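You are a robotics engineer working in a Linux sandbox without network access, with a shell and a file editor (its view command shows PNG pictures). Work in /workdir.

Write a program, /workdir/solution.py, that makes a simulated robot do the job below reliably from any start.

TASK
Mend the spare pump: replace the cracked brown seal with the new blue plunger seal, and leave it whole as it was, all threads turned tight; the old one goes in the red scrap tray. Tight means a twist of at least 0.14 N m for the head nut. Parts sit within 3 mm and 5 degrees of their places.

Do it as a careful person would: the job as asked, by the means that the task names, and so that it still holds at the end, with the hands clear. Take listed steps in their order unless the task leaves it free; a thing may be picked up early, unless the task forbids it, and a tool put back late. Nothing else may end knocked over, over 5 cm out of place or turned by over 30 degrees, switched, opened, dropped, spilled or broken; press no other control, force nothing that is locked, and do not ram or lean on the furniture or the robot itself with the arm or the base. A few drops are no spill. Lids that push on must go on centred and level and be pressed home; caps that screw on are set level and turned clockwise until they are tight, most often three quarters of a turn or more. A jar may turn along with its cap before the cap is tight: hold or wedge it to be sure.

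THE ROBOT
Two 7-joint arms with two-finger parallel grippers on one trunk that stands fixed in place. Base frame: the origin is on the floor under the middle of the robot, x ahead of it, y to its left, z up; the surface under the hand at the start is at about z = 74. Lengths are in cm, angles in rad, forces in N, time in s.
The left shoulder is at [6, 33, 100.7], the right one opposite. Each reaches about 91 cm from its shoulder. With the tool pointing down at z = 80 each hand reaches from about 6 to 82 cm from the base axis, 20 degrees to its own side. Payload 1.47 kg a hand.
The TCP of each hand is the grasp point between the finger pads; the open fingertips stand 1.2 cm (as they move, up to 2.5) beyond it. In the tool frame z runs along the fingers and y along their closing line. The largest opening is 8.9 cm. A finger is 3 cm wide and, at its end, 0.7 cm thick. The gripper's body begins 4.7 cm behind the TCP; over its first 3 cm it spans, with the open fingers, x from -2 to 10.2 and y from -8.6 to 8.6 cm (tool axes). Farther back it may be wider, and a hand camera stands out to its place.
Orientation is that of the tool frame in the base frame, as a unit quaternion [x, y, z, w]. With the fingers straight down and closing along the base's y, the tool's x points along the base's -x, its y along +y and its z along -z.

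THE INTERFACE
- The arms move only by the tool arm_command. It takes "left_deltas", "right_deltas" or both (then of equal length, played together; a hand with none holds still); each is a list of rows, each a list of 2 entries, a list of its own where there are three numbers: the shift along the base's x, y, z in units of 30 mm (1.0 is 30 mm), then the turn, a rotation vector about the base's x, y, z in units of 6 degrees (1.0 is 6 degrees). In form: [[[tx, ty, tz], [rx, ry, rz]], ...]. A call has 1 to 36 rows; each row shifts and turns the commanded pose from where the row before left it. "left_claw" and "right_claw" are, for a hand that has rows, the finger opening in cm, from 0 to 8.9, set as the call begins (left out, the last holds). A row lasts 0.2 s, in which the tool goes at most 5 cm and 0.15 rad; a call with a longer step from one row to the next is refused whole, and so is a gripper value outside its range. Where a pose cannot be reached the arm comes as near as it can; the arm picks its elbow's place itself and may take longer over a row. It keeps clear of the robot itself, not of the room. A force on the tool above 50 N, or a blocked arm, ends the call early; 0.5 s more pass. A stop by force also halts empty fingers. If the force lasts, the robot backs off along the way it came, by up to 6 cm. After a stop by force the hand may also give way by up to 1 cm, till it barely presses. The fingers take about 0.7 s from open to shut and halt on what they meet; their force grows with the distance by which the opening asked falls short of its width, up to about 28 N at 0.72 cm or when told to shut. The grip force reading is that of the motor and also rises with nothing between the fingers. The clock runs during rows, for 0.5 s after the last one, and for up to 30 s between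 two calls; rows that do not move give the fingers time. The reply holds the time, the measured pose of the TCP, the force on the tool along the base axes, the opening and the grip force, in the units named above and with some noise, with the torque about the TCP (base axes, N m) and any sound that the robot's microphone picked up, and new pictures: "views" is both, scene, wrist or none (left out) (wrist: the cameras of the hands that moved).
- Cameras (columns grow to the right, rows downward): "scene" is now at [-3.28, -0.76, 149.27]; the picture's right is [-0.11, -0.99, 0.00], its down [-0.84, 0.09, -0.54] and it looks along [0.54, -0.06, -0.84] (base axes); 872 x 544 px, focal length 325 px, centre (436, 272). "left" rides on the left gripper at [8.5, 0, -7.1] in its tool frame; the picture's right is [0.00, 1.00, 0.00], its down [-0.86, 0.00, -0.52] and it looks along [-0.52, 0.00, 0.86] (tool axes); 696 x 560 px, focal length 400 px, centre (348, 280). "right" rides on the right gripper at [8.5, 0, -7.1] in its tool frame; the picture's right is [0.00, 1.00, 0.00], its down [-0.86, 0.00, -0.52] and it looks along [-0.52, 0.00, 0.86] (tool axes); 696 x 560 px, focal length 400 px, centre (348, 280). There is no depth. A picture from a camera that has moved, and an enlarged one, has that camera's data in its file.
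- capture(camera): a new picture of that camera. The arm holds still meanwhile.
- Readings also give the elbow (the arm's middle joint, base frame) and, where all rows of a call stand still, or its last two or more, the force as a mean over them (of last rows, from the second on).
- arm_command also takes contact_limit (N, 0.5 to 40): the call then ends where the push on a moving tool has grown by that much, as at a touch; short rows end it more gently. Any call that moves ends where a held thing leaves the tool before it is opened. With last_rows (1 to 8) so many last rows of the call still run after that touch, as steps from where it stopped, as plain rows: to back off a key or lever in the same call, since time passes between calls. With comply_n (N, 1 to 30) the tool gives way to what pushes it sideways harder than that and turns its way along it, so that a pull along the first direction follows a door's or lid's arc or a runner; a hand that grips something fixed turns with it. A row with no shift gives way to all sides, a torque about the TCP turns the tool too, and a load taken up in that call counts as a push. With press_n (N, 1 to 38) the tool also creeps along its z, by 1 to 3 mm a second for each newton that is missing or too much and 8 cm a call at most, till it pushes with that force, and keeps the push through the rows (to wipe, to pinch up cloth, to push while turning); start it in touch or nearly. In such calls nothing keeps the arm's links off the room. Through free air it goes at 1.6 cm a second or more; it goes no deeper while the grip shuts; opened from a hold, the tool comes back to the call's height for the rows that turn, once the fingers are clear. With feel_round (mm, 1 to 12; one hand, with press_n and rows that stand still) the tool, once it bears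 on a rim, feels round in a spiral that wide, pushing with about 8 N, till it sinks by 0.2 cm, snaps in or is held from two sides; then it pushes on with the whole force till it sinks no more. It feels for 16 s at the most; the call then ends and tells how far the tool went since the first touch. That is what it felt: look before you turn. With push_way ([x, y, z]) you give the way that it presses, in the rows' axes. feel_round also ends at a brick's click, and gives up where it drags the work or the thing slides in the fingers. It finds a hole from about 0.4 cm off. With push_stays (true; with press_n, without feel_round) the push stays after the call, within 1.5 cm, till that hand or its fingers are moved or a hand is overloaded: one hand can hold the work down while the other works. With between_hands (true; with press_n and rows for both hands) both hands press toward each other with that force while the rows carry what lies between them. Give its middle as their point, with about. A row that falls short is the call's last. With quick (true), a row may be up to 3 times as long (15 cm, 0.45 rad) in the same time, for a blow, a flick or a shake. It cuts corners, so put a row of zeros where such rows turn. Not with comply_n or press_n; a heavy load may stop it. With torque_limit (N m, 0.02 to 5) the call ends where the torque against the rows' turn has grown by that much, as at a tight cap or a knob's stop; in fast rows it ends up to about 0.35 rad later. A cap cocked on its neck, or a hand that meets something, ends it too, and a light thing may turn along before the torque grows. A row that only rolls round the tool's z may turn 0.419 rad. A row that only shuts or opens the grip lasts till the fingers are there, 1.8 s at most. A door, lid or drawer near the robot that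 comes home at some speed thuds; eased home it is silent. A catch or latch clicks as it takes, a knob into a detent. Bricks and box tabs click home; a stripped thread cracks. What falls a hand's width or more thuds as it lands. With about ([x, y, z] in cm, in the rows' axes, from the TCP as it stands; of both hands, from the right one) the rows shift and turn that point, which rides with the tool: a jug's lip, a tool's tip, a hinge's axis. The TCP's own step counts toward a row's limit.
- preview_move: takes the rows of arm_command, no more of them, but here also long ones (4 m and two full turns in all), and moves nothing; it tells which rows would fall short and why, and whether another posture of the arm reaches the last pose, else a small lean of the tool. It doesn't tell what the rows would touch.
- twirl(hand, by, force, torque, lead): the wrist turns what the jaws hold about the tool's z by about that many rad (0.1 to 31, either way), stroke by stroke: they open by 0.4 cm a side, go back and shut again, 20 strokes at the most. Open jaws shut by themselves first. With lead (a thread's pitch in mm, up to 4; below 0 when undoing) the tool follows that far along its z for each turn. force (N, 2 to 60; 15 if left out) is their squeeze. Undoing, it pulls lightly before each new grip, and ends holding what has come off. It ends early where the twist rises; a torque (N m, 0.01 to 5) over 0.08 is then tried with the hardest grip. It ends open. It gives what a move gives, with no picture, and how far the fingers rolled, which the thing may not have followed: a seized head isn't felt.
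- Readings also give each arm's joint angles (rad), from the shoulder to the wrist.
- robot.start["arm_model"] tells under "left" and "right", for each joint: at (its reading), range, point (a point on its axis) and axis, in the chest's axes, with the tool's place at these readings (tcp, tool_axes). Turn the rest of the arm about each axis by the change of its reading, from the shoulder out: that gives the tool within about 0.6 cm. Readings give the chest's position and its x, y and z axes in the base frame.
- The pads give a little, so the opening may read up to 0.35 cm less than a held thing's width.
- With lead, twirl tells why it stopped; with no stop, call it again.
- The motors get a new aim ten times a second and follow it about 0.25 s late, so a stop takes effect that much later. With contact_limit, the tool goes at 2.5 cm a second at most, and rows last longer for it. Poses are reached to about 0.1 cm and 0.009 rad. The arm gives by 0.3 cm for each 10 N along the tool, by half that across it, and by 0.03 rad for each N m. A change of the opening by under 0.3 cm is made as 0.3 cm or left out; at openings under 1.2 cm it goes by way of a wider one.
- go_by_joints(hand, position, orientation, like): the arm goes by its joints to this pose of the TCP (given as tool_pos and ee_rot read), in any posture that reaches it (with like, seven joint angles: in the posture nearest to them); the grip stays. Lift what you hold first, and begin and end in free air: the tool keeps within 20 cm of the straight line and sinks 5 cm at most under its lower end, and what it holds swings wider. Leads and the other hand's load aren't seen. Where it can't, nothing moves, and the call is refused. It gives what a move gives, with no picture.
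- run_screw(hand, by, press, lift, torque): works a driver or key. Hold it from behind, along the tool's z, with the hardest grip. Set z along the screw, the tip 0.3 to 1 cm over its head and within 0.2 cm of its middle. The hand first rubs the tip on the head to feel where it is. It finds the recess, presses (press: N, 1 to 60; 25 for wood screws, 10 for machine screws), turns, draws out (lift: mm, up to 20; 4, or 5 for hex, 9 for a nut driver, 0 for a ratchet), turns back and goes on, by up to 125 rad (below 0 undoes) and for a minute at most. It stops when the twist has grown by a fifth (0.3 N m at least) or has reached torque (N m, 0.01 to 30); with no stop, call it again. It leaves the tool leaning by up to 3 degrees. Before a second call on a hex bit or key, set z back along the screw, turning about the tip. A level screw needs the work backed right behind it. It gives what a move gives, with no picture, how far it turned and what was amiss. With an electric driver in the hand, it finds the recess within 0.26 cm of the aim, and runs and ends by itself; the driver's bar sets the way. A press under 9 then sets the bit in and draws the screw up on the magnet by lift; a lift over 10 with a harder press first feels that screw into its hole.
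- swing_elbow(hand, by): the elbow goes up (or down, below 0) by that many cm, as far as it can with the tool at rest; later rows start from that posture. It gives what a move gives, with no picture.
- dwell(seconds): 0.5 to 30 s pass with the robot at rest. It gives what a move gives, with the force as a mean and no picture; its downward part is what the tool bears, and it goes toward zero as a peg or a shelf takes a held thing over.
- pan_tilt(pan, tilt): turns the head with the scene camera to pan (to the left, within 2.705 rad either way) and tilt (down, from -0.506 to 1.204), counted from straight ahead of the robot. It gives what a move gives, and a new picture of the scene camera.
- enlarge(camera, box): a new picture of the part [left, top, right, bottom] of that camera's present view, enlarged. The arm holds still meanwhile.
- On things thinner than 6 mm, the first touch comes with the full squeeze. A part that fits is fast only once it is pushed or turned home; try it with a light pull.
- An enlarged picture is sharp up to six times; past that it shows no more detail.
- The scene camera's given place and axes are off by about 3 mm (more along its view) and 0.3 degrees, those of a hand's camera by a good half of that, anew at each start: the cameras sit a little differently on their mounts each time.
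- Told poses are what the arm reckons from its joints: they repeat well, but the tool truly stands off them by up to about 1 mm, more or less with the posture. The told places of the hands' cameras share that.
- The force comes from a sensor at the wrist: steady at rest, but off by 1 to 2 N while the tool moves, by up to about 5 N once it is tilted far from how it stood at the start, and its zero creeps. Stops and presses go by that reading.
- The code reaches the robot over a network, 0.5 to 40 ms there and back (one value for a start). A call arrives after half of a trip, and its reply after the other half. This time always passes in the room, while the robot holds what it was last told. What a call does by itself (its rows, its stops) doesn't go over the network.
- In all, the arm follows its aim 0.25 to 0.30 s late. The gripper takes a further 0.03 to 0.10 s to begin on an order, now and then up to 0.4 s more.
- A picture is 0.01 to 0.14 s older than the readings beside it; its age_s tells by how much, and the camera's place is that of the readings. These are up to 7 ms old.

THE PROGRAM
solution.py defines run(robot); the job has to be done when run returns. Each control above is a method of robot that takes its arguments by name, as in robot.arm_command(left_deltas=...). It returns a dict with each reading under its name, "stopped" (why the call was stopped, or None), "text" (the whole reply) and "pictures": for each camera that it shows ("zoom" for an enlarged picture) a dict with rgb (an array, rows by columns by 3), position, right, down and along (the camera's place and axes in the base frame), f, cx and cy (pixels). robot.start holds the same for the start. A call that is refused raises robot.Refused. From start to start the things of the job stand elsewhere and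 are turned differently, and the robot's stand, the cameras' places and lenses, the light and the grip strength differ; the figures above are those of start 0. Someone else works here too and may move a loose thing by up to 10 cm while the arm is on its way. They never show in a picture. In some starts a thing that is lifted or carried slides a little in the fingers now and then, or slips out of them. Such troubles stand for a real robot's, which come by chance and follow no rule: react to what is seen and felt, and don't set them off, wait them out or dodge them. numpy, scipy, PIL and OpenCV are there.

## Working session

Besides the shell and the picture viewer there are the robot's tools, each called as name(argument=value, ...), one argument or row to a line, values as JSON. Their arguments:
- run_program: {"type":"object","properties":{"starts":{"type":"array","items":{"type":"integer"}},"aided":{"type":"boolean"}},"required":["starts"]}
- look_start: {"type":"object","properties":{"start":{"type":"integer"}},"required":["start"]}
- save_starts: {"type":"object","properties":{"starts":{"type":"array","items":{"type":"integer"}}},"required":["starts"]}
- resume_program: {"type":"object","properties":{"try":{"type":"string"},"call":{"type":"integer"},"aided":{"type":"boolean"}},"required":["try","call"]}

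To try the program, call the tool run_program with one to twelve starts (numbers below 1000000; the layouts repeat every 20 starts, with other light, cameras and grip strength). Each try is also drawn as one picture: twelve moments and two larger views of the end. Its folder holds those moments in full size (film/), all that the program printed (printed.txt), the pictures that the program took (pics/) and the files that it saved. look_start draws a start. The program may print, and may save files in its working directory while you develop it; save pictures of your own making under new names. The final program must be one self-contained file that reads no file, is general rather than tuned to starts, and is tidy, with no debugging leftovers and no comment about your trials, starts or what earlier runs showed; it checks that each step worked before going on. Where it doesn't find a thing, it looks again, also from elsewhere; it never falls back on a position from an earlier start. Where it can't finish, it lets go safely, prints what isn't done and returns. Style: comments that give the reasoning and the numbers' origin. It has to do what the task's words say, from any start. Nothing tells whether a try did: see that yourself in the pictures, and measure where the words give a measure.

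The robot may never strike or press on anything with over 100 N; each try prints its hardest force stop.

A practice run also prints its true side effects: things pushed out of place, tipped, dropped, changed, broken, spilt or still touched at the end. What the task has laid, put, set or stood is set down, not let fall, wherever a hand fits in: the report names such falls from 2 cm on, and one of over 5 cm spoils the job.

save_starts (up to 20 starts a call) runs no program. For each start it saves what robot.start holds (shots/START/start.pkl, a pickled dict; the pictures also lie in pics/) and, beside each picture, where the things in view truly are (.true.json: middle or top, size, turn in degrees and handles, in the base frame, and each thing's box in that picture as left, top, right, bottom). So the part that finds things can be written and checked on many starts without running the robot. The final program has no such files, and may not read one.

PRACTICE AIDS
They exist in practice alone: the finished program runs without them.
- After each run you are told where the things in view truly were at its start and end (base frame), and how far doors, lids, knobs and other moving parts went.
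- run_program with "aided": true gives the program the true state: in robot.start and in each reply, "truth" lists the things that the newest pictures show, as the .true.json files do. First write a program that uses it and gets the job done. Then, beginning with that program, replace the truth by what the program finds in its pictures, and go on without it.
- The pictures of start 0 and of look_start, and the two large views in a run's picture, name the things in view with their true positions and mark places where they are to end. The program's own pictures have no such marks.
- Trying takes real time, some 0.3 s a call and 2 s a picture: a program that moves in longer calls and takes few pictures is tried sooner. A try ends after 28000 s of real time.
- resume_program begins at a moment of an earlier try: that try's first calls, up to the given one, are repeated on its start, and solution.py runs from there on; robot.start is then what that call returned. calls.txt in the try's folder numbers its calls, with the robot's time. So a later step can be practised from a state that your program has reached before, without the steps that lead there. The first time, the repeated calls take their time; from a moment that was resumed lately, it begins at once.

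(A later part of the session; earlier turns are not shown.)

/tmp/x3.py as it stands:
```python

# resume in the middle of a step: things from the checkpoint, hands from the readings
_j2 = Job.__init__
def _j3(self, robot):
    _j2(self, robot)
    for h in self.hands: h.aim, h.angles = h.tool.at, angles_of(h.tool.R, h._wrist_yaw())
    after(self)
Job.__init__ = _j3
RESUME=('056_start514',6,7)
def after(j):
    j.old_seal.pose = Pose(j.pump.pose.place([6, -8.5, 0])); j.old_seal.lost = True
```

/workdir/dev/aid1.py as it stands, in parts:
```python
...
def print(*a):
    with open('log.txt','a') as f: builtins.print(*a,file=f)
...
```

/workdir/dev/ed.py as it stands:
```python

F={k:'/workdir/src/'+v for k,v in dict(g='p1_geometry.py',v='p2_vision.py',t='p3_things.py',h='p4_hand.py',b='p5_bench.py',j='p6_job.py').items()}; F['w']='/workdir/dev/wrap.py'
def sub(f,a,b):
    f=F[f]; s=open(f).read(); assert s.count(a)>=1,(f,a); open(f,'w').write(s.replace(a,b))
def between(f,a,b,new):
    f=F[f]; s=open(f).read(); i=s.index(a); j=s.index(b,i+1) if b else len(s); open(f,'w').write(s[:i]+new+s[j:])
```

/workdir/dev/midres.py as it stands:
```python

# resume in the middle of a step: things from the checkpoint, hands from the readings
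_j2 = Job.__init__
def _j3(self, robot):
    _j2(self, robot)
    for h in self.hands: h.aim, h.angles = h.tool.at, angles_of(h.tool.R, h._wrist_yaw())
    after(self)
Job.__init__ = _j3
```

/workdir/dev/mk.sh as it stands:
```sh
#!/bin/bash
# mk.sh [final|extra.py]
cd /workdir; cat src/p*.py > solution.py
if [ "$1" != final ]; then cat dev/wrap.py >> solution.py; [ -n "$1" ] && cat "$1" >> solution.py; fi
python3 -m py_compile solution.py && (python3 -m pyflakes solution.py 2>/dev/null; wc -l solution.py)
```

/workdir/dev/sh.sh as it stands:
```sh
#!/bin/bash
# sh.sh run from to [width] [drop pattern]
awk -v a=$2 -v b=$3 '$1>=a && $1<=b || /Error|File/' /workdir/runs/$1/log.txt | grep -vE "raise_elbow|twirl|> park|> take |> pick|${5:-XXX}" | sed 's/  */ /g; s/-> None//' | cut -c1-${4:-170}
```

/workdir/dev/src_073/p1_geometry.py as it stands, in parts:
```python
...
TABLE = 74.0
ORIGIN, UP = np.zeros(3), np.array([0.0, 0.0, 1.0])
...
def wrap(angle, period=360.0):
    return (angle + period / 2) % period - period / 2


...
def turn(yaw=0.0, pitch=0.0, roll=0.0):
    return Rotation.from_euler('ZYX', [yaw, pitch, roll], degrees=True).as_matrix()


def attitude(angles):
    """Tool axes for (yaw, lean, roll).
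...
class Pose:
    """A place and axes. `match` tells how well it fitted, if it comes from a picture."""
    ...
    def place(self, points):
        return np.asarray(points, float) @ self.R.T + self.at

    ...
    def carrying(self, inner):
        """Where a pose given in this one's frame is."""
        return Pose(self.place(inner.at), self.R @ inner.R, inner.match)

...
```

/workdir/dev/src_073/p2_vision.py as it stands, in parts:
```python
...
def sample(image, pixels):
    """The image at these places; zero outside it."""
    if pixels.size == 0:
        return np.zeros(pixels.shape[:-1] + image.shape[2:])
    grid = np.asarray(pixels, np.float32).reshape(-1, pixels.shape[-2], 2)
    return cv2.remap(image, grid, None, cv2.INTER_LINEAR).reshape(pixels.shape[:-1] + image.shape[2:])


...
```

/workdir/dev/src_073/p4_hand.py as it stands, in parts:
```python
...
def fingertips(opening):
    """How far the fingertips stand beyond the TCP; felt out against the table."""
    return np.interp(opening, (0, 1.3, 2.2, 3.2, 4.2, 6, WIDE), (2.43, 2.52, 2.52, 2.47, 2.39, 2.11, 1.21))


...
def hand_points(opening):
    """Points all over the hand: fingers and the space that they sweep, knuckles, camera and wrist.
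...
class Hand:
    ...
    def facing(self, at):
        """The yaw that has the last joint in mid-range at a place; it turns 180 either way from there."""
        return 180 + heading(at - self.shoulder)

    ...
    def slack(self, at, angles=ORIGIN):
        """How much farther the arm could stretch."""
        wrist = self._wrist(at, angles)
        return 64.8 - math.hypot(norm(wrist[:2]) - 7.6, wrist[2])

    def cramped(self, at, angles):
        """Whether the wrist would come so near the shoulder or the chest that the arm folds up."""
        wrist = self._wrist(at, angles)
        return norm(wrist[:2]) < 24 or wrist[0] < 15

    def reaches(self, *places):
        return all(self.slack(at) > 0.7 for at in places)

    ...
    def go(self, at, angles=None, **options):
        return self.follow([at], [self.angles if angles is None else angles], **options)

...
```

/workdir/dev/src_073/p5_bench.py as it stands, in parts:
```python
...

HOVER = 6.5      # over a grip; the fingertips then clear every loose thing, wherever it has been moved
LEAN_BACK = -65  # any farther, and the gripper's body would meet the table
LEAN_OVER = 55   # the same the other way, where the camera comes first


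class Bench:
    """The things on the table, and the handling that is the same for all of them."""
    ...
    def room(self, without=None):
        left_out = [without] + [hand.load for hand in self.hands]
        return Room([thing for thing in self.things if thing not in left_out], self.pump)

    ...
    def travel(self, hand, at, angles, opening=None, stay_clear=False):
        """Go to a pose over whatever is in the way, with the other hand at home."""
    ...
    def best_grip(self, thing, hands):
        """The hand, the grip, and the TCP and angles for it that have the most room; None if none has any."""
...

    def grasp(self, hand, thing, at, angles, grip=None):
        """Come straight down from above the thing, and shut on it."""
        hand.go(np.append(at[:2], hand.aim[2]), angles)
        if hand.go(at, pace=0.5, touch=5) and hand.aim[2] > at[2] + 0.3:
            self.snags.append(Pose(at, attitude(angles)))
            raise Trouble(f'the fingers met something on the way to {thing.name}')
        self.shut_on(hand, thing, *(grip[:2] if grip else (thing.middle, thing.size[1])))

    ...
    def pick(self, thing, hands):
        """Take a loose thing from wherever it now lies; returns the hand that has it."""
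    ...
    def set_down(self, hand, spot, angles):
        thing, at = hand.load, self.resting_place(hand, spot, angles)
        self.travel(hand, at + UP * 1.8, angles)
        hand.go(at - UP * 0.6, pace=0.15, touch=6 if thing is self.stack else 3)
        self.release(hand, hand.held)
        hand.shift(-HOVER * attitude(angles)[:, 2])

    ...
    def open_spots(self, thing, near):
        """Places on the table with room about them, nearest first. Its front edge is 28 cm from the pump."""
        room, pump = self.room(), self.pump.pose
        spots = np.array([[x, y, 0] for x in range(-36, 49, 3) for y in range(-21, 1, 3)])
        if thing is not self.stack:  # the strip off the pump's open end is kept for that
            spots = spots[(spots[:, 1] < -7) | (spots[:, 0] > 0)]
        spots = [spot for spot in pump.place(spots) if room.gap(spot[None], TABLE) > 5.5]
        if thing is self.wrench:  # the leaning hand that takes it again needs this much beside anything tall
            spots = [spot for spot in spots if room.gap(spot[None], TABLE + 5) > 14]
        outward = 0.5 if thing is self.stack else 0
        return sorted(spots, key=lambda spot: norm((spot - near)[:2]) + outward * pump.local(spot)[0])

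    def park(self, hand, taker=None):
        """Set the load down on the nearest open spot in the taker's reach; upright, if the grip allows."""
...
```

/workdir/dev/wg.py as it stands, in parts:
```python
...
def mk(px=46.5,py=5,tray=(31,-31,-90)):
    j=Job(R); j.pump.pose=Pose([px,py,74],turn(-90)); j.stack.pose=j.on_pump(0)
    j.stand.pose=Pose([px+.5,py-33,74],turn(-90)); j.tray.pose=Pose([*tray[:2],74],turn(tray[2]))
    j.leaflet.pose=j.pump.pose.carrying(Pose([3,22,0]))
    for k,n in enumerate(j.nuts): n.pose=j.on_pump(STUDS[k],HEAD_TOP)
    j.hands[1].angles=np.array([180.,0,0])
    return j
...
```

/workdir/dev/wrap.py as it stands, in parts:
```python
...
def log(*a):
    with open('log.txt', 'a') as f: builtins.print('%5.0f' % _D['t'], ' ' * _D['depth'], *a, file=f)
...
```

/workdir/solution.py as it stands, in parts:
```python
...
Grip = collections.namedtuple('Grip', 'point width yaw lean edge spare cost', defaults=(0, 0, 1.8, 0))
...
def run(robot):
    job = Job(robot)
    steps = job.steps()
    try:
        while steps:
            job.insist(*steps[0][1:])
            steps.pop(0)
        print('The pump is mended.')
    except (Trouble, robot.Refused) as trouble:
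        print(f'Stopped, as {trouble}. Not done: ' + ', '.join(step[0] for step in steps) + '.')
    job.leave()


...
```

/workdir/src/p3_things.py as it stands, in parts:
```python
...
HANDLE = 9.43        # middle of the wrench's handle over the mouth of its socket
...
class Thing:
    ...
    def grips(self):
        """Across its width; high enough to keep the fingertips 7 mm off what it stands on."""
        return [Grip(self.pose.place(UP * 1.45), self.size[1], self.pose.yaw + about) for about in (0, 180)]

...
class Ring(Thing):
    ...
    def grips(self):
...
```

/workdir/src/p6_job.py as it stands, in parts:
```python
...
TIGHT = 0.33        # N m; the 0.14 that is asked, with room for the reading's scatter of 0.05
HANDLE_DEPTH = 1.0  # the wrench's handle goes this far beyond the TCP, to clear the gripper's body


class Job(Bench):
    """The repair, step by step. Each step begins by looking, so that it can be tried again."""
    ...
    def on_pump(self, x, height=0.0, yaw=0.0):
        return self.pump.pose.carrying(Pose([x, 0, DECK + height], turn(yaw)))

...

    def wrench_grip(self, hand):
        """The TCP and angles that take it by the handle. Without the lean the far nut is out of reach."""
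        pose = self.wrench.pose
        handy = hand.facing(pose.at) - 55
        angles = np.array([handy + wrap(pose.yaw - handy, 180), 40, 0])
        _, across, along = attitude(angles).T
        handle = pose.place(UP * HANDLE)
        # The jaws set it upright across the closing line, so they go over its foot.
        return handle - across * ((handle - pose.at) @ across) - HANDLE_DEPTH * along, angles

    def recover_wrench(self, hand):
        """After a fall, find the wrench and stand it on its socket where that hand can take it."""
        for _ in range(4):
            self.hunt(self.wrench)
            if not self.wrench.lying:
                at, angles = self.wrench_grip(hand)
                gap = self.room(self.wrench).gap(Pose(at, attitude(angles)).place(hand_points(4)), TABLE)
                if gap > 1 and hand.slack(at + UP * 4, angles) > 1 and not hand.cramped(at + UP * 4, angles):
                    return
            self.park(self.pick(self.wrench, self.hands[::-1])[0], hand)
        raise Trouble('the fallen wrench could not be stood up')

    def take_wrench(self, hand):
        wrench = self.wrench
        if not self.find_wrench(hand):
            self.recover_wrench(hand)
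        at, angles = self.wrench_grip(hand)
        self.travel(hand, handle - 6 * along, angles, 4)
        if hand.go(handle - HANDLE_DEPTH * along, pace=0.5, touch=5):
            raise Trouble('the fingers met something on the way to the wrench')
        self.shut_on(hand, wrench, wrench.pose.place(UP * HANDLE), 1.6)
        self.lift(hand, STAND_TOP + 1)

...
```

```bash
cd /workdir && python3 - <<'E'
exec(open('dev/ed.py').read())
sub('j','''        self.travel(hand, handle - 6 * along, angles, 4)
        if hand.go(handle - HANDLE_DEPTH * along, pace=0.5, touch=5):''','''        self.travel(hand, at - 5 * attitude(angles)[:, 2], angles, 4)
        if hand.go(at, pace=0.5, touch=5):''')
E
sed -n 1,30p dev/ng2.py
```

```text
import sys
exec(open('/workdir/dev/wg.py').read().split('if __name__')[0])
from multiprocessing import Pool
KINDS=('front ledge','deck','leaflet','behind')
def one(seed):
    rng=np.random.default_rng(seed); kind=KINDS[seed//2%4]
    while 1:
        px=rng.choice([46.5,51.5,56.5,61.5]); py=rng.choice([0,5,10,15])
        j=mk(px,py,(px-15.5-rng.uniform(0,3),py-36+rng.uniform(0,10)*(rng.random()<.5),-90))
        j.leaflet.pose=j.pump.pose.carrying(Pose([rng.uniform(-5,12),rng.uniform(12,20),0],turn(rng.uniform(-10,10))))
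        j.wrench.pose=j.stand.pose; j.hands[0].angles=np.array([120.,0,0])
        w=[j.nuts[0],j.new_seal][seed%2]
        if seed%2:
            j.stack.pose=j.pump.pose.carrying(Pose([-20,0,0])); j.nuts[0].pose=j.nuts[1].pose=None
        r=1.1 if seed%2 else .75
        if kind=='front ledge': spot=j.pump.pose.place([rng.uniform(-8,12),rng.uniform(-6.1,-3.9-r),PLATE])
        if kind=='deck':
            l=[rng.uniform(-7.3,7.3),rng.uniform(-3.7,3.7),DECK]
            if seed%2==0: l[1]=rng.choice([-1,1])*rng.uniform(2.85,3.7)
            elif min(math.hypot(l[0]-x,l[1])-q for x,q in ((-5.6,.4),(5.6,.4),(-2.1,1.1),(2.1,.6)))<r: continue
            spot=j.pump.pose.place(l)
        if kind=='leaflet': spot=j.leaflet.pose.place([rng.uniform(-18,10),-r-rng.uniform(0,1.5),0])
        if kind=='behind': spot=j.pump.pose.place([rng.uniform(-10,15),rng.uniform(7.3,11),0])
        if kind=='behind' and j.leaflet.pose.local(spot)[1]>-2.5: continue
        if rng.random()<(.8 if seed%2 else .2): w.pose=Pose(spot,turn(rng.uniform(0,360)))
        else:
            Rm=turn(rng.uniform(0,360),90); at=spot-Rm@w.centre; at[2]=spot[2]-(w.corners@Rm[2]).min(); w.pose=Pose(at,Rm)
        t=time.time(); b=j.best_grip(w,j.hands)
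        return seed,seed%2,kind,b and b[1].cost,time.time()-t,(int(px),int(py)),j.pump.pose.local(w.middle).round(1),w.lying
with Pool(os.cpu_count()) as p: r=p.map(one,range(int(sys.argv[1])))
```

```bash
cd /workdir && cat > /tmp/t1.py <<'E'
exec(open('/workdir/dev/wg.py').read().split('if __name__')[0])
import collections
cnt=collections.Counter(); ex=[]
for px in (46.5,51.5,56.5,61.5):
  for py in (0,5,10,15):
    j=mk(px,py,(px-15.5,py-36,-90)); h=j.hands[1]
    j.leaflet.pose=j.pump.pose.carrying(Pose([0,18,0]))
    j.wrench.pose=None
    for s in j.open_spots(j.wrench,j.pump.pose.at):
        if not h.reaches(s+UP*10): continue
        j.wrench.pose=Pose(s,turn(h.facing(s)-80))
        at,an=j.wrench_grip(h)
        gap=j.room(j.wrench).gap(Pose(at,attitude(an)).place(hand_points(4)),TABLE)
        k=(gap>1,h.slack(at+UP*4,an)>1,not h.cramped(at+UP*4,an)); cnt[k]+=1
        if not all(k): ex.append((px,py,s.round(0),k,round(gap,1),round(h.slack(at+UP*4,an),1)))
        j.wrench.pose=None
print(cnt); import random; random.seed(1)
for e in random.sample(ex,min(14,len(ex))): print(e)
E
python3 /tmp/t1.py
```

```text
Counter({(np.True_, True, True): 485, (np.True_, False, True): 92, (np.False_, True, True): 28, (np.False_, False, True): 4, (np.True_, True, False): 2})
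(46.5, 5, array([31., 29., 74.]), (np.True_, False, True), np.float64(11.4), 0.3)
(56.5, 0, array([38., 12., 74.]), (np.False_, True, True), np.float64(0.4), 11.4)
(61.5, 0, array([43., 27., 74.]), (np.True_, False, True), np.float64(12.1), -3.3)
(61.5, 0, array([44., 12., 74.]), (np.False_, True, True), np.float64(0.7), 8.5)
(56.5, 15, array([38., 27., 74.]), (np.False_, False, True), np.float64(0.6), -0.9)
(46.5, 0, array([31., 33., 74.]), (np.True_, False, True), np.float64(19.4), -3.3)
(46.5, 15, array([28., 24., 74.]), (np.False_, True, True), np.float64(0.0), 5.9)
(46.5, 5, array([37., 29., 74.]), (np.True_, False, True), np.float64(9.0), -2.1)
(51.5, 10, array([36., 31., 74.]), (np.True_, False, True), np.float64(7.7), -3.4)
(51.5, 5, array([33., 32., 74.]), (np.True_, False, True), np.float64(14.2), -3.1)
(51.5, 10, array([34., 22., 74.]), (np.False_, True, True), np.float64(0.6), 5.7)
(56.5, 5, array([38., 17., 74.]), (np.False_, True, True), np.float64(0.5), 7.5)
(51.5, 5, array([34., 14., 74.]), (np.False_, True, True), np.float64(0.0), 12.4)
(56.5, 15, array([36., 30., 74.]), (np.True_, False, True), np.float64(4.3), -2.1)
```

```bash
cd /workdir && python3 - <<'E'
exec(open('dev/ed.py').read())
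between('j','    def wrench_grip(self, hand):','    def recover_wrench(self, hand):','')
between('j','''            if not self.wrench.lying:
                at, angles''','            self.park(self.pick(self.wrench','''            if not self.wrench.lying and self.can_take_wrench(self.wrench.pose):
                return
''')
sub('j','at, angles = self.wrench_grip(hand)','at, angles = self.wrench_grip(wrench.pose)')
sub('j',"HANDLE_DEPTH = 1.0  # the wrench's handle goes this far beyond the TCP, to clear the gripper's body\n",'')
sub('b','''HOVER = 6.5      # over a grip; the fingertips then clear every loose thing, wherever it has been moved
LEAN_BACK = -65  # any farther, and the gripper's body would meet the table
LEAN_OVER = 55   # the same the other way, where the camera comes first
''','''HOVER = 6.5         # over a grip; the fingertips then clear every loose thing, wherever it has been moved
LEAN_BACK = -65     # any farther, and the gripper's body would meet the table
LEAN_OVER = 55      # the same the other way, where the camera comes first
HANDLE_DEPTH = 1.0  # the wrench's handle goes this far beyond the TCP, to clear the gripper's body
''')
sub('b','''    def grasp(self, hand, thing, at, angles, grip=None):''','''    def wrench_grip(self, pose):
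        """The right hand's TCP and angles for work with the wrench. Without the lean it misses the far nut."""
        handy = self.hands[1].facing(pose.at) - 55
        angles = np.array([handy + wrap(pose.yaw - handy, 180), 40, 0])
        _, across, along = attitude(angles).T
        handle = pose.place(UP * HANDLE)
        # The jaws set it upright across the closing line, so they go over its foot.
        return handle - across * ((handle - pose.at) @ across) - HANDLE_DEPTH * along, angles

    def can_take_wrench(self, pose, margin=1.0):
        hand, (at, angles) = self.hands[1], self.wrench_grip(pose)
        gap = self.room(self.wrench).gap(Pose(at, attitude(angles)).place(hand_points(4)), TABLE)
        return min(gap, hand.slack(at + UP * 4, angles)) > margin and not hand.cramped(at + UP * 4, angles)

    def grasp(self, hand, thing, at, angles, grip=None):''')
sub('b','''        if thing is self.wrench:  # the leaning hand that takes it again needs this much beside anything tall
            spots = [spot for spot in spots if room.gap(spot[None], TABLE + 5) > 14]
''','''        if thing is self.wrench:  # a leaning hand needs this much beside anything tall
            spots = [spot for spot in spots if room.gap(spot[None], TABLE + 5) > 14
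                     and self.can_take_wrench(Pose(spot, turn(self.hands[1].facing(spot) - 80)), 3)]
''')
E
cat > /tmp/t1.py <<'E'
exec(open('/workdir/dev/wg.py').read().split('if __name__')[0])
for px in (46.5,51.5,56.5,61.5):
  for py in (0,5,10,15):
    j=mk(px,py,(px-15.5,py-36,-90)); h=j.hands[1]
    j.leaflet.pose=j.pump.pose.carrying(Pose([0,18,0]))
    j.wrench.pose=None; t=time.time()
    S=j.open_spots(j.wrench,j.pump.pose.at); t=time.time()-t
    n=[]
    for tray in ((px-15.5,py-36,-90),(px-17,py-10,30),(px-18,py-20,45),(px-16,py,45)):
        j=mk(px,py,tray); j.wrench.pose=None
        S=j.open_spots(j.wrench,j.pump.pose.at)
        n.append((sum(j.hands[1].reaches(s+UP*10) for s in S),sum(all(h.reaches(s+UP*10) for h in j.hands) for s in S)))
    print(px,py,n,round(t,2))
E
dev/mk.sh >/dev/null; python3 /tmp/t1.py
```

```text
46.5 0 [(35, 24), (54, 23), (51, 20), (58, 27)] 0.38
46.5 5 [(25, 14), (46, 20), (42, 16), (50, 24)] 0.36
46.5 10 [(22, 10), (43, 24), (39, 20), (47, 28)] 0.37
46.5 15 [(19, 11), (41, 32), (36, 27), (45, 36)] 0.27
51.5 0 [(34, 22), (54, 19), (51, 17), (55, 20)] 0.55
51.5 5 [(27, 15), (47, 17), (44, 14), (50, 20)] 0.54
51.5 10 [(22, 10), (42, 19), (39, 16), (46, 23)] 0.83
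51.5 15 [(19, 8), (40, 25), (36, 21), (44, 29)] 0.39
56.5 0 [(31, 19), (51, 15), (48, 13), (51, 15)] 0.4
56.5 5 [(27, 15), (47, 15), (44, 12), (47, 15)] 0.87
56.5 10 [(23, 11), (43, 16), (40, 13), (45, 18)] 0.79
56.5 15 [(21, 9), (41, 22), (38, 19), (44, 25)] 0.91
61.5 0 [(29, 17), (49, 11), (46, 11), (49, 11)] 0.41
61.5 5 [(26, 14), (46, 11), (43, 9), (46, 11)] 0.42
61.5 10 [(24, 12), (44, 14), (41, 11), (44, 14)] 0.8
61.5 15 [(23, 11), (43, 19), (40, 16), (44, 20)] 1.09
```

```bash
cd /workdir && cat dev/midres.py > /tmp/x3.py; cat >> /tmp/x3.py <<'E'
RESUME=('074_start533',11)
def after(j):
    j.hands[1].load=None; j.wrench.lost=True
    j.wrench.pose=Pose(j.pump.pose.place([6.6,-5.1,0]),turn(70))
E
dev/mk.sh /tmp/x3.py
```

```text
1945 solution.py
```

resume_program(
  try="074_start533",
  call=430,
)

```text
start 533: the program ran to its end; ended at 1306 s after 107 calls; force stops 0; side effects: none; picture: runs/075_start533/film.png
truly, at the start (base frame, cm): blue plunger seal middle [38.1, 4.9, 74.5], turned -115.0 degrees; seal case middle [51.5, 10.0, 83.4], turned -90.0 degrees; brass pump head middle [51.5, 10.0, 86.2], turned -90.0 degrees; head nut middle [51.5, 15.6, 87.8], turned -90.0 degrees; head nut middle [51.5, 4.4, 87.8], turned -90.0 degrees; red scrap tray top [33.2, -16.1, 74.4], turned -109.0 degrees; tee socket wrench middle [52.0, -23.0, 79.5], turned -90.0 degrees; red scrap tray middle [33.2, -16.1, 75.3], turned -109.0 degrees; pump leaflet middle [71.4, 1.1, 87.3], turned -88.0 degrees
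truly, at the end (base frame, cm): blue plunger seal middle [51.5, 7.9, 82.3], turned -119.0 degrees; seal case middle [51.5, 10.0, 83.4], turned -90.0 degrees; brass pump head middle [51.5, 10.0, 86.2], turned -90.0 degrees; head nut middle [51.5, 15.6, 87.8], turned -163.0 degrees; head nut middle [51.5, 4.4, 87.8], turned -160.0 degrees; cracked brown seal middle [33.2, -16.1, 74.9], turned 161.0 degrees; red scrap tray top [33.2, -16.1, 74.4], turned -109.0 degrees
Stopped, as there is no room to take the tee wrench. Not done: tightening the first nut, tightening the second nut, putting the wrench back.
```

```bash
cd /workdir && dev/sh.sh 075_start533 1150 1200 200 | tail -22; cat > /tmp/t2.py <<'E'
exec(open('/workdir/dev/wg.py').read().split('if __name__')[0])
j=mk(51.5,10,(33,-16,-109)); j.stack.pose=j.on_pump(0)
for at,y in (([47.04,8.96,74],66.2),([46.88,8.35,74],68.6),([46.2,8.35,74.8],68.6)):
    w=j.wrench; w.pose=Pose(at,turn(y)); room=j.room(w)
    print(j.best_grip(w,j.hands[::-1]))
    for g in w.grips()[:6]:
        R=attitude([g.yaw,0,0]); a=g.point-R@[0,0,fingertips(1.6)-.75]
        print(g.point.round(1),round(g.yaw),round(room.gap(hand_points(2.4)@R.T+a,74),2))
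E
python3 /tmp/t2.py
```

```text
 1163 find_wrench R -> False P[ 51.99 -22.98 74. ] y89.9 t0.0 m0.97 P[46.38 3.3 74. ] y70.0 t0.0 m0.00
 1163 > recover_wrench R
 1163 > hunt wrench
 1169 see v3 wrench 60 -> True P[47.09 9.03 74. ] y66.4 t0.0 m0.59
 1169 best_grip wrench (R L)  
 1169 > hunt tray
 1181 see v4 tray 60 -> True P[ 33.23 -16.07 74. ] y71.3 t0.0 m0.92
 1181 !! pick Trouble('there is no room to take the tee wrench')
 1181 > regroup there is no room to take the tee wrench
 1184 > tighten 1
 1184 > take_wrench R
 1187 find_wrench R -> False P[ 52. -22.96 74. ] y89.9 t0.0 m0.96 P[47.09 9.03 74. ] y66.4 t0.0 m0.59
 1187 > recover_wrench R
 1187 > hunt wrench
 1192 see v6 wrench 60 -> True P[46.89 8.36 74. ] y68.9 t0.0 m0.65
 1192 best_grip wrench (R L)  
 1192 > hunt tray
 1200 see v7 tray 60 -> True P[ 33.24 -16.05 73.99] y71.2 t0.0 m0.90
 1200 !! pick Trouble('there is no room to take the tee wrench')
 1200 > regroup there is no room to take the tee wrench
None
[47.   9.  83.4] 66 0.0
[47.   9.  83.4] 246 0.0
[45.9  6.4 83.4] 66 0.0
[45.9  6.4 83.4] 246 0.0
[48.2 11.5 83.4] 66 0.0
[48.2 11.5 83.4] 246 0.0
None
[46.9  8.4 83.4] 69 0.0
[46.9  8.4 83.4] 249 0.0
[45.9  5.7 83.4] 69 0.0
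[45.9  5.7 83.4] 249 0.0
[47.9 11.  83.4] 69 0.0
[47.9 11.  83.4] 249 0.0
(<__main__.Hand object at 0x7fdcca945e50>, Grip(point=array([45.18,  5.74, 84.23]), width=1.6, yaw=248.6, lean=-25, edge=0.7, spare=0.8, cost=5.75), array([44.67,  4.46, 85.54]), array([248.6, -25. ,   0. ]))
[46.2  8.4 84.2] 69 0.0
[46.2  8.4 84.2] 249 0.0
[45.2  5.7 84.2] 69 0.0
[45.2  5.7 84.2] 249 0.0
[47.2 11.  84.2] 69 0.0
[47.2 11.  84.2] 249 0.0
```

```bash
cd /workdir && grep "== step 12" runs/073_start411/log.txt runs/073_start409/log.txt; cat > /tmp/x3.py <<'E'
RESUME=('073_start411',12)
_t0=Job.tighten; _c0=Bench.can_take_wrench; _F=dict(n=0,once=True)
def _t(self,k):
    if not _F['n']:
        _F['n']=1; h=self.hands[1]
        self.set_down(h,self.pump.pose.place([6,-12,0]),np.array([95.,40,0]))
    return _t0(self,k)
def _c(self,pose,margin=1.0):
    r=_c0(self,pose,margin)
    if margin==1.0:
        log('can_take',r)
        if _F['once']: _F['once']=False; return False
    return r
Job.tighten=_t; Bench.can_take_wrench=_c
E
dev/mk.sh /tmp/x3.py
```

```text
runs/073_start411/log.txt: 1009  == step 12 call 326
runs/073_start409/log.txt:  986  == step 12 call 296
1947 solution.py
```

resume_program(
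  try="073_start411",
  call=326,
)

```text
start 411: the program ran to its end; ended at 1238 s after 152 calls; force stops 0; side effects: none; picture: runs/076_start411/film.png
truly, at the start (base frame, cm): blue plunger seal middle [62.5, -13.5, 74.5], turned -10.0 degrees; seal case middle [46.5, 5.0, 83.4], turned -90.0 degrees; brass pump head middle [46.5, 5.0, 86.2], turned -90.0 degrees; head nut middle [46.5, 10.6, 87.8], turned -90.0 degrees; head nut middle [46.5, -0.6, 87.8], turned -90.0 degrees; red scrap tray top [31.0, -31.0, 74.4], turned -90.0 degrees; tee socket wrench middle [47.0, -28.0, 79.5], turned -90.0 degrees; pump leaflet middle [75.2, 10.4, 87.3], turned -90.0 degrees; red scrap tray middle [31.0, -31.0, 75.3], turned -90.0 degrees
truly, at the end (base frame, cm): seal case middle [46.5, 5.0, 83.4], turned -90.0 degrees; brass pump head middle [46.5, 5.0, 86.2], turned -90.0 degrees; head nut middle [46.5, 10.6, 87.8], turned -108.0 degrees; head nut middle [46.5, -0.6, 87.8], turned -175.0 degrees; cracked brown seal middle [31.1, -31.0, 74.9], turned -90.0 degrees; red scrap tray top [31.0, -31.0, 74.4], turned -90.0 degrees; red scrap tray middle [31.0, -31.0, 75.3], turned -90.0 degrees; tee socket wrench middle [47.0, -28.1, 79.5], turned -89.0 degrees
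The pump is mended.
```

```bash
cd /workdir && dev/sh.sh 076_start411 1000 1200 170 | grep -v " \. " | head -40
```

```text
 1018 > tighten 0
 1018 > take_wrench R
 1024 find_wrench R -> False P[ 46.99 -28.04 74. ] y89.9 t0.0 m0.97 P[34.44 -0.98 73.93] y94.2 t0.4 m0.00
 1024 > recover_wrench R
 1024 > hunt wrench
 1030 see v3 wrench 60 -> True P[34.38 -1. 74. ] y94.3 t0.0 m0.55
 1030 can_take True
 1030 best_grip wrench (R L) -> (R ([34.38 -1. 83.43] 1.60 274.32 0 0 1.80 0.00) [34.38 -1. 85.2 ] [274.32 0. 0. ]) 
 1037 see v4 wrench -> True P[34.45 -0.99 74. ] y94.4 t0.0 m0.55
 1037 best_grip wrench (R L) -> (R ([34.45 -0.99 83.43] 1.60 274.40 0 0 1.80 0.00) [34.45 -0.99 85.2 ] [274.4 0. 0. ]) 
 1046 shut_on R wrench [34.45 -0.99 83.43] 1.60  hold P[-0.02 -0. 11.18] y0.0 t0.0 m0.55 open 1.60
 1047 > set_down R [25.47 -1.03 74. ] [158.66 0.01 0. ]
 1060 > hunt wrench
 1065 see v5 wrench 60 -> True P[25.55 -0.97 74. ] y159.9 t0.0 m0.69
 1065 can_take True
 1077 shut_on R wrench [25.55 -0.97 83.43] 1.60  hold P[6.13 0. 8.17] y180.0 t40.0 m0.69 open 1.60
 1079 > dock R nut 17.19 60 0 1.60
 1082 STOP arm_command stopped in row 10 (right hand): the held thing left the tool; the commanded pose is now the measured one
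 1082 !! dock Dropped('the tee wrench slipped out of the fingers')
 1082 > regroup the tee wrench slipped out of the fingers
 1082 > tighten 0
 1082 > take_wrench R
 1088 find_wrench R -> False P[ 46.98 -28.01 74. ] y90.0 t0.0 m0.96 P[39.42 7.24 74. ] y96.4 t0.0 m0.00
 1088 > recover_wrench R
 1088 > hunt wrench
 1094 see v7 wrench 60 -> True P[36.31 5.87 74.86] y-7.0 t89.1 m0.87
 1094 best_grip wrench (R L) -> (L ([35.57 -0.08 74.77] 1.00 82.96 25 0.70 1.80 0) [35.55 -0.29 76.89] [82.96 25. 0. ]) 
 1110 see v8 wrench -> True P[36.36 5.99 75.08] y-7.0 t88.1 m0.82
 1110 best_grip wrench (R L) -> (L ([35.63 0.03 74.88] 1.00 83.00 25 0.70 1.80 0) [35.6 -0.2 77.05] [83. 25. 0.]) 
 1129 shut_on L wrench [35.63 0.03 74.88] 1.00  hold P[-4.78 -0. 4.39] y-90.0 t67.0 m0.82 open 1.00
 1131 > set_down L [25.47 -1.03 74. ] [ 68.66 -65. 0. ]
 1143 > hunt wrench
 1150 see v9 wrench 60 -> True P[25.46 -0.92 74. ] y158.2 t0.0 m0.58
 1150 can_take True
 1167 shut_on R wrench [25.46 -0.92 83.43] 1.60  hold P[ 6.05 -0. 8.18] y180.0 t40.1 m0.58 open 1.60
 1170 > dock R nut 17.19 60 0 1.60
 1174 measure_wrench R v10  hold P[ 6.02 -0.12 8.29] y-179.3 t39.8 m0.80 open 1.60
 1176 > ease_down R P[46.48 10.53 87. ] y76.9 t0.0 m0.00 1.60 0.05
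 1195 == step 13 call 446
 1195 > return_wrench
```

```bash
cd /workdir && python3 - <<'E'
exec(open('dev/ed.py').read())
sub('j','''    except (Trouble, robot.Refused) as trouble:
        print(f'Stopped''','''    except Exception as trouble:  # whatever it was, the hands have to let go safely
        print(f'Stopped''')
E
dev/mk.sh final; python3 dev/unused.py; awk 'length>120' solution.py | wc -l; grep -n -i -E "\bopen\(|pickle|truth|aided|debug|TODO|trial|earlier|start [0-9]|runs/|log\(" solution.py; echo ---; grep -n "print(" solution.py; echo ---; grep -n -i "start" solution.py; echo; tail -14 solution.py; grep -c "Grip(" solution.py; cp solution.py dev/solution_077.py; cp -r src dev/src_077; md5sum solution.py
```

```text
1822 solution.py
unused arg is_blue g
unused arg is_red b
unused arg is_brass r
unused arg is_steel g
unused arg doubt view
unused arg doubt pose
long []
blank3 []
0
---
1819:        print('The pump is mended.')
1821:        print(f'Stopped, as {trouble}. Not done: ' + ', '.join(step[0] for step in steps) + '.')
---
419:        if self.pose:  # at the start all things stand upright
717:        self.readings = dict(robot.start)
796:        # On that way the tool may swing wide and sink 5 cm, so it starts from well over the leaflet.

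                ('putting the wrench back', self.return_wrench)]


def run(robot):
    job = Job(robot)
    steps = job.steps()
    try:
        while steps:
            job.insist(*steps[0][1:])
            steps.pop(0)
        print('The pump is mended.')
    except Exception as trouble:  # whatever it was, the hands have to let go safely
        print(f'Stopped, as {trouble}. Not done: ' + ', '.join(step[0] for step in steps) + '.')
    job.leave()
9
38620f09f7e35b91b4d44e0e8ee1512a  solution.py
```

run_program(
  starts=[600,601,602,603,604,605,606,607,608,609],
)

```text
start 600: the program ran to its end; ended at 1036 s after 332 calls; force stops 0; side effects: none; picture: runs/077_start600/film.png
truly, at the start (base frame, cm): blue plunger seal middle [39.6, 17.8, 74.5], turned -154.0 degrees; seal case middle [56.5, 15.0, 83.4], turned -90.0 degrees; brass pump head middle [56.5, 15.0, 86.2], turned -90.0 degrees; head nut middle [56.5, 20.6, 87.8], turned -90.0 degrees; head nut middle [56.5, 9.4, 87.8], turned -90.0 degrees; red scrap tray top [39.8, -14.2, 74.4], turned -171.0 degrees; tee socket wrench middle [57.0, -18.0, 79.5], turned -90.0 degrees; red scrap tray middle [39.8, -14.2, 75.3], turned -171.0 degrees
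truly, at the end (base frame, cm): seal case middle [56.5, 15.0, 83.4], turned -90.0 degrees; brass pump head middle [56.5, 15.0, 86.2], turned -90.0 degrees; head nut middle [56.5, 20.6, 87.8], turned -118.0 degrees; head nut middle [56.5, 9.4, 87.8], turned -170.0 degrees; cracked brown seal middle [39.9, -14.2, 74.9], turned -90.0 degrees; red scrap tray top [39.8, -14.2, 74.4], turned -171.0 degrees
The pump is mended.

start 601: the program ran to its end; ended at 1102 s after 370 calls; force stops 0; side effects: none; picture: runs/077_start601/film.png
truly, at the start (base frame, cm): blue plunger seal middle [50.5, -11.0, 74.5], turned 66.0 degrees; seal case middle [61.5, 0.0, 83.4], turned -90.0 degrees; brass pump head middle [61.5, 0.0, 86.2], turned -90.0 degrees; head nut middle [61.5, 5.6, 87.8], turned -90.0 degrees; head nut middle [61.5, -5.6, 87.8], turned -90.0 degrees; red scrap tray top [46.0, -36.0, 74.4], turned -90.0 degrees; red scrap tray middle [46.0, -36.0, 75.3], turned -90.0 degrees; tee socket wrench middle [62.0, -33.0, 79.5], turned -90.0 degrees
truly, at the end (base frame, cm): seal case middle [61.5, 0.0, 83.4], turned -90.0 degrees; brass pump head middle [61.5, 0.1, 86.2], turned -90.0 degrees; head nut middle [61.5, 5.6, 87.8], turned -112.0 degrees; head nut middle [61.5, -5.6, 87.8], turned -172.0 degrees; cracked brown seal middle [46.0, -36.1, 74.9], turned -125.0 degrees; red scrap tray top [46.0, -36.0, 74.4], turned -90.0 degrees; red scrap tray middle [46.0, -36.0, 75.3], turned -90.0 degrees
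The pump is mended.

start 602: the program ran to its end; ended at 1046 s after 341 calls; force stops 0; side effects: none; picture: runs/077_start602/film.png
truly, at the start (base frame, cm): blue plunger seal middle [42.0, -14.4, 74.5], turned -37.0 degrees; seal case middle [56.5, 10.0, 83.4], turned -90.0 degrees; brass pump head middle [56.5, 10.0, 86.2], turned -90.0 degrees; head nut middle [56.5, 15.6, 87.8], turned -90.0 degrees; head nut middle [56.5, 4.4, 87.8], turned -90.0 degrees; red scrap tray top [41.8, 7.3, 74.4], turned 47.0 degrees; tee socket wrench middle [57.0, -23.0, 79.5], turned -90.0 degrees
truly, at the end (base frame, cm): seal case middle [56.5, 10.0, 83.4], turned -90.0 degrees; brass pump head middle [56.5, 10.0, 86.2], turned -90.0 degrees; head nut middle [56.5, 15.6, 87.8], turned -112.0 degrees; head nut middle [56.5, 4.4, 87.8], turned -111.0 degrees; cracked brown seal middle [41.9, 7.3, 74.9], turned -89.0 degrees; red scrap tray top [41.8, 7.3, 74.4], turned 47.0 degrees
The pump is mended.

start 603: the program ran to its end; ended at 535 s after 189 calls; force stops 0; side effects: none; picture: runs/077_start603/film.png
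truly, at the start (base frame, cm): blue plunger seal middle [50.8, 8.1, 74.5], turned 165.0 degrees; seal case middle [61.5, 15.0, 83.4], turned -90.0 degrees; brass pump head middle [61.5, 15.0, 86.2], turned -90.0 degrees; head nut middle [61.5, 20.6, 87.8], turned -90.0 degrees; head nut middle [61.5, 9.4, 87.8], turned -90.0 degrees; red scrap tray top [46.0, -21.0, 74.4], turned -90.0 degrees; tee socket wrench middle [62.0, -18.0, 79.5], turned -90.0 degrees; red scrap tray middle [46.0, -21.0, 75.3], turned -90.0 degrees
truly, at the end (base frame, cm): blue plunger seal middle [61.5, 17.1, 82.3], turned -90.0 degrees; blue plunger seal middle [50.8, 8.1, 74.5], turned 165.0 degrees; seal case middle [61.1, 32.7, 75.6], turned -30.0 degrees; brass pump head middle [61.1, 32.7, 78.4], turned -30.0 degrees; head nut middle [49.5, 23.5, 74.8], turned -12.0 degrees; head nut middle [46.6, 14.6, 74.8], turned -64.0 degrees; cracked brown seal middle [61.5, 12.9, 82.3], turned -90.0 degrees; red scrap tray top [46.0, -21.0, 74.4], turned -90.0 degrees
Stopped, as neither plunger shows a brown seal. Not done: finding the brown seal, scrapping the brown seal, fitting the blue seal, putting the head back, running the first nut down, running the second nut down, tightening the first nut, tightening the second nut, putting the wrench back.

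start 604: the program ran to its end; ended at 1058 s after 359 calls; force stops 0; side effects: none; picture: runs/077_start604/film.png
truly, at the start (base frame, cm): blue plunger seal middle [22.3, -8.7, 74.5], turned -116.0 degrees; seal case middle [46.5, 5.0, 83.4], turned -90.0 degrees; brass pump head middle [46.5, 5.0, 86.2], turned -90.0 degrees; head nut middle [46.5, 10.6, 87.8], turned -90.0 degrees; head nut middle [46.5, -0.6, 87.8], turned -90.0 degrees; red scrap tray top [34.2, -26.2, 74.4], turned 150.0 degrees; tee socket wrench middle [47.0, -28.0, 79.5], turned -90.0 degrees; red scrap tray middle [34.2, -26.2, 75.3], turned 150.0 degrees; pump leaflet middle [73.8, 7.8, 87.3], turned -85.0 degrees
truly, at the end (base frame, cm): seal case middle [46.5, 5.0, 83.4], turned -90.0 degrees; brass pump head middle [46.5, 5.0, 86.2], turned -90.0 degrees; head nut middle [46.5, 10.6, 87.8], turned -117.0 degrees; head nut middle [46.5, -0.6, 87.8], turned -174.0 degrees; cracked brown seal middle [34.2, -26.2, 74.9], turned -89.0 degrees; red scrap tray top [34.2, -26.2, 74.4], turned 150.0 degrees; tee socket wrench middle [47.0, -28.1, 79.5], turned -90.0 degrees; red scrap tray middle [34.2, -26.2, 75.3], turned 150.0 degrees
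The pump is mended.

start 605: the program ran to its end; ended at 1107 s after 408 calls; force stops 0; side effects: none; picture: runs/077_start605/film.png
truly, at the start (base frame, cm): blue plunger seal middle [28.9, -17.5, 74.5], turned 115.0 degrees; seal case middle [46.5, 5.0, 83.4], turned -90.0 degrees; brass pump head middle [46.5, 5.0, 86.2], turned -90.0 degrees; head nut middle [46.5, 10.6, 87.8], turned -90.0 degrees; head nut middle [46.5, -0.6, 87.8], turned -90.0 degrees; red scrap tray top [31.0, -31.0, 74.4], turned -90.0 degrees; tee socket wrench middle [47.0, -28.0, 79.5], turned -90.0 degrees; red scrap tray middle [31.0, -31.0, 75.3], turned -90.0 degrees; pump leaflet middle [74.2, -1.8, 87.3], turned -84.0 degrees
truly, at the end (base frame, cm): seal case middle [46.5, 5.0, 83.4], turned -90.0 degrees; brass pump head middle [46.5, 5.0, 86.2], turned -90.0 degrees; head nut middle [46.5, 10.6, 87.8], turned -113.0 degrees; head nut middle [46.5, -0.6, 87.8], turned -170.0 degrees; cracked brown seal middle [31.0, -31.1, 74.9], turned -90.0 degrees; red scrap tray top [31.0, -31.0, 74.4], turned -90.0 degrees; red scrap tray middle [31.0, -31.0, 75.3], turned -90.0 degrees; tee socket wrench middle [47.0, -28.0, 79.5], turned -90.0 degrees
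The pump is mended.

start 606: the program ran to its end; ended at 1601 s after 701 calls; force stops 0; side effects: none; picture: runs/077_start606/film.png
truly, at the start (base frame, cm): blue plunger seal middle [40.1, -15.2, 74.5], turned 161.0 degrees; seal case middle [51.5, 5.0, 83.4], turned -90.0 degrees; brass pump head middle [51.5, 5.0, 86.2], turned -90.0 degrees; head nut middle [51.5, 10.6, 87.8], turned -90.0 degrees; head nut middle [51.5, -0.6, 87.8], turned -90.0 degrees; red scrap tray top [36.0, -31.0, 74.4], turned -90.0 degrees; tee socket wrench middle [52.0, -28.0, 79.5], turned -90.0 degrees; red scrap tray middle [36.0, -31.0, 75.3], turned -90.0 degrees
truly, at the end (base frame, cm): seal case middle [51.5, 5.0, 83.4], turned -90.0 degrees; brass pump head middle [51.5, 5.0, 86.2], turned -90.0 degrees; head nut middle [51.5, 10.6, 87.8], turned -122.0 degrees; head nut middle [51.5, -0.6, 87.8], turned -174.0 degrees; cracked brown seal middle [36.1, -31.0, 74.9], turned -117.0 degrees; red scrap tray top [36.0, -31.0, 74.4], turned -90.0 degrees; tee socket wrench middle [36.3, 23.0, 79.1], turned -18.0 degrees; red scrap tray middle [36.0, -31.0, 75.3], turned -90.0 degrees
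Stopped, as the tee wrench does not go down into its place. Not done: tightening the second nut, putting the wrench back.

start 607: the program ran to its end; ended at 1258 s after 497 calls; force stops 0; side effects: pump scrap was pushed out of place; picture: runs/077_start607/film.png
truly, at the start (base frame, cm): blue plunger seal middle [35.7, -8.6, 74.5], turned -90.0 degrees; seal case middle [46.5, 10.0, 83.4], turned -90.0 degrees; brass pump head middle [46.5, 10.0, 86.2], turned -90.0 degrees; head nut middle [46.5, 15.6, 87.8], turned -90.0 degrees; head nut middle [46.5, 4.4, 87.8], turned -90.0 degrees; red scrap tray top [31.8, -21.3, 74.4], turned -129.0 degrees; tee socket wrench middle [47.0, -23.0, 79.5], turned -90.0 degrees; red scrap tray middle [31.8, -21.3, 75.3], turned -129.0 degrees
truly, at the end (base frame, cm): seal case middle [46.5, 9.9, 83.4], turned -90.0 degrees; brass pump head middle [46.5, 10.0, 86.2], turned -90.0 degrees; head nut middle [46.5, 15.6, 87.8], turned -112.0 degrees; head nut middle [46.5, 4.4, 87.8], turned -169.0 degrees; cracked brown seal middle [25.7, -17.3, 74.9], turned -69.0 degrees; red scrap tray top [25.5, -17.3, 74.4], turned -109.0 degrees; tee socket wrench middle [47.0, -23.0, 79.5], turned -90.0 degrees; red scrap tray middle [25.5, -17.3, 75.3], turned -109.0 degrees
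The pump is mended.

start 608: the program ran to its end; ended at 1074 s after 365 calls; force stops 0; side effects: none; picture: runs/077_start608/film.png
truly, at the start (base frame, cm): blue plunger seal middle [60.2, 5.2, 74.5], turned -82.0 degrees; seal case middle [51.5, 0.0, 83.4], turned -90.0 degrees; brass pump head middle [51.5, 0.0, 86.2], turned -90.0 degrees; head nut middle [51.5, 5.6, 87.8], turned -90.0 degrees; head nut middle [51.5, -5.6, 87.8], turned -90.0 degrees; red scrap tray top [32.7, -31.8, 74.4], turned 60.0 degrees; tee socket wrench middle [52.0, -33.0, 79.5], turned -90.0 degrees; red scrap tray middle [32.7, -31.8, 75.3], turned 60.0 degrees
truly, at the end (base frame, cm): seal case middle [51.5, 0.0, 83.4], turned -90.0 degrees; brass pump head middle [51.5, 0.0, 86.2], turned -90.0 degrees; head nut middle [51.5, 5.6, 87.8], turned -112.0 degrees; head nut middle [51.5, -5.6, 87.8], turned -169.0 degrees; cracked brown seal middle [32.8, -31.8, 74.9], turned -87.0 degrees; red scrap tray top [32.7, -31.8, 74.4], turned 60.0 degrees; red scrap tray middle [32.7, -31.8, 75.3], turned 60.0 degrees; tee socket wrench middle [52.0, -33.1, 79.5], turned -91.0 degrees
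The pump is mended.

start 609: the program ran to its end; ended at 1041 s after 331 calls; force stops 0; side effects: none; picture: runs/077_start609/film.png
truly, at the start (base frame, cm): blue plunger seal middle [43.7, -8.1, 74.5], turned -177.0 degrees; seal case middle [61.5, 10.0, 83.4], turned -90.0 degrees; brass pump head middle [61.5, 10.0, 86.2], turned -90.0 degrees; head nut middle [61.5, 15.6, 87.8], turned -90.0 degrees; head nut middle [61.5, 4.4, 87.8], turned -90.0 degrees; red scrap tray top [45.6, -19.3, 74.4], turned -146.0 degrees; red scrap tray middle [45.6, -19.3, 75.3], turned -146.0 degrees; tee socket wrench middle [62.0, -23.0, 79.5], turned -90.0 degrees
truly, at the end (base frame, cm): seal case middle [61.5, 10.0, 83.4], turned -90.0 degrees; brass pump head middle [61.5, 10.0, 86.2], turned -90.0 degrees; head nut middle [61.5, 15.6, 87.8], turned -113.0 degrees; head nut middle [61.5, 4.4, 87.8], turned -171.0 degrees; cracked brown seal middle [45.8, -19.2, 74.9], turned -90.0 degrees; red scrap tray top [45.6, -19.3, 74.4], turned -146.0 degrees
The pump is mended.
```

```bash
cd /workdir; for r in 603 606 607; do echo == $r; ls runs/077_start$r | tr '\n' ' '; ls runs/077_start$r/pics | grep png | tr '\n' ' '; echo; done; cat dev/mont.py; sed -n 1,25p dev/off2.py
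```

```text
== 603
calls.txt film film.png pics printed.txt solution.py 000_left.png 000_right.png 000_scene.png 003_scene.png 008_right.png 015_left.png 020_left.png 026_zoom.png 031_zoom.png 034_zoom.png 063_zoom.png 089_left.png 110_zoom.png 116_zoom.png 124_zoom.png 131_zoom.png 139_zoom.png 145_zoom.png 153_zoom.png 159_zoom.png 168_zoom.png 174_zoom.png 182_zoom.png 188_zoom.png 197_zoom.png 203_zoom.png 
== 606
calls.txt film film.png pics printed.txt solution.py 000_left.png 000_right.png 000_scene.png 003_scene.png 008_right.png 015_left.png 020_left.png 026_zoom.png 031_zoom.png 034_zoom.png 060_zoom.png 087_left.png 108_zoom.png 117_zoom.png 130_right.png 140_right.png 147_left.png 154_left.png 162_zoom.png 170_left.png 181_zoom.png 196_left.png 205_left.png 221_left.png 226_left.png 237_left.png 256_zoom.png 261_left.png 272_left.png 289_zoom.png 296_right.png 310_right.png 341_right.png 373_right.png 380_left.png 396_right.png 439_right.png 446_left.png 461_right.png 500_right.png 506_left.png 521_right.png 560_right.png 566_left.png 582_right.png 620_right.png 627_left.png 642_right.png 681_right.png 687_left.png 702_right.png 
== 607
calls.txt film film.png pics printed.txt solution.py 000_left.png 000_right.png 000_scene.png 005_scene.png 010_right.png 017_left.png 022_left.png 028_zoom.png 032_zoom.png 036_zoom.png 061_zoom.png 082_zoom.png 088_left.png 092_left.png 097_left.png 105_right.png 127_left.png 148_left.png 169_zoom.png 174_zoom.png 187_left.png 198_left.png 202_left.png 210_left.png 218_zoom.png 225_left.png 236_zoom.png 251_left.png 264_left.png 270_left.png 281_left.png 301_left.png 306_left.png 319_left.png 327_left.png 331_left.png 336_left.png 347_left.png 365_zoom.png 369_left.png 381_left.png 398_zoom.png 405_right.png 418_right.png 433_right.png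 437_right.png 450_right.png 471_right.png 489_right.png 528_right.png 
import sys,glob
from PIL import Image, ImageDraw
# usage: mont.py cols width files...
cols=int(sys.argv[1]); w=int(sys.argv[2]); fs=sys.argv[3:]
ims=[Image.open(f).convert('RGB') for f in fs]
h=max(int(i.size[1]*w/i.size[0]) for i in ims)
W=Image.new('RGB',(cols*w,h*((len(ims)+cols-1)//cols)))
for k,(i,f) in enumerate(zip(ims,fs)):
    i=i.resize((w,int(i.size[1]*w/i.size[0])),Image.LANCZOS)
    ImageDraw.Draw(i).text((4,4),'/'.join(f.split('/')[-3:]),fill=(255,0,255))
    W.paste(i,((k%cols)*w,(k//cols)*h))
W.save('/tmp/a.png')
import sys,pickle,glob,os,time,json
for _f in sorted(glob.glob('/workdir/src/p*.py')): exec(compile(open(_f).read(),_f,'exec'))
np.set_printoptions(precision=2,suppress=True,linewidth=170)
def load(run,tag):
    f=sorted(glob.glob('/workdir/runs/%s/shot_*[0-9]_%s.pkl'%(run,tag))); return pickle.load(open(f[0],'rb')) if f else None
def tru(T,name,near=None):
    c=[dict(t,centre=t.get('centre') or t['top']) for t in T if name in t['name']]
    if near is not None: c.sort(key=lambda t:np.linalg.norm(np.array(t['centre'])-near))
    return c[0] if c else None
def overlay(view,items,box=None,w=700,pad=15,text=''):
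    px=[view.outline(s,p)[1] for s,p in items if p is not None]
    if box is None and sum(map(len,px)):
        a=np.concatenate(px); c=(a.min(0)+a.max(0))/2; h=(a.max(0)-a.min(0)).max()/2+pad; box=[c[0]-h,c[1]-h,c[0]+h,c[1]+h]
    if box is None or box==0: box=[0,0,view.rgb.shape[1],view.rgb.shape[0]]
    k=w/(box[2]-box[0]); M=np.array([[k,0,-k*box[0]],[0,k,-k*box[1]]])
    im=cv2.warpAffine(view.rgb.astype(np.uint8)[:,:,::-1],M,(w,int(k*(box[3]-box[1])+.5)),flags=cv2.INTER_CUBIC)
    for a in px:
        for q in a: cv2.circle(im,tuple(((q-box[:2])*k*8).round().astype(int).tolist()),6,(255,0,255),-1,cv2.LINE_AA,3)
    cv2.putText(im,text,(3,14),0,0.45,(0,255,255),1)
    return im
def sheet(ims,cols):
    h=max(i.shape[0] for i in ims); w=max(i.shape[1] for i in ims); o=np.zeros((-(-len(ims)//cols)*h,cols*w,3),np.uint8)
    for k,i in enumerate(ims): o[k//cols*h:k//cols*h+i.shape[0],k%cols*w:k%cols*w+i.shape[1]]=i
    cv2.imwrite('/tmp/a.png',o)
def start(s):
```

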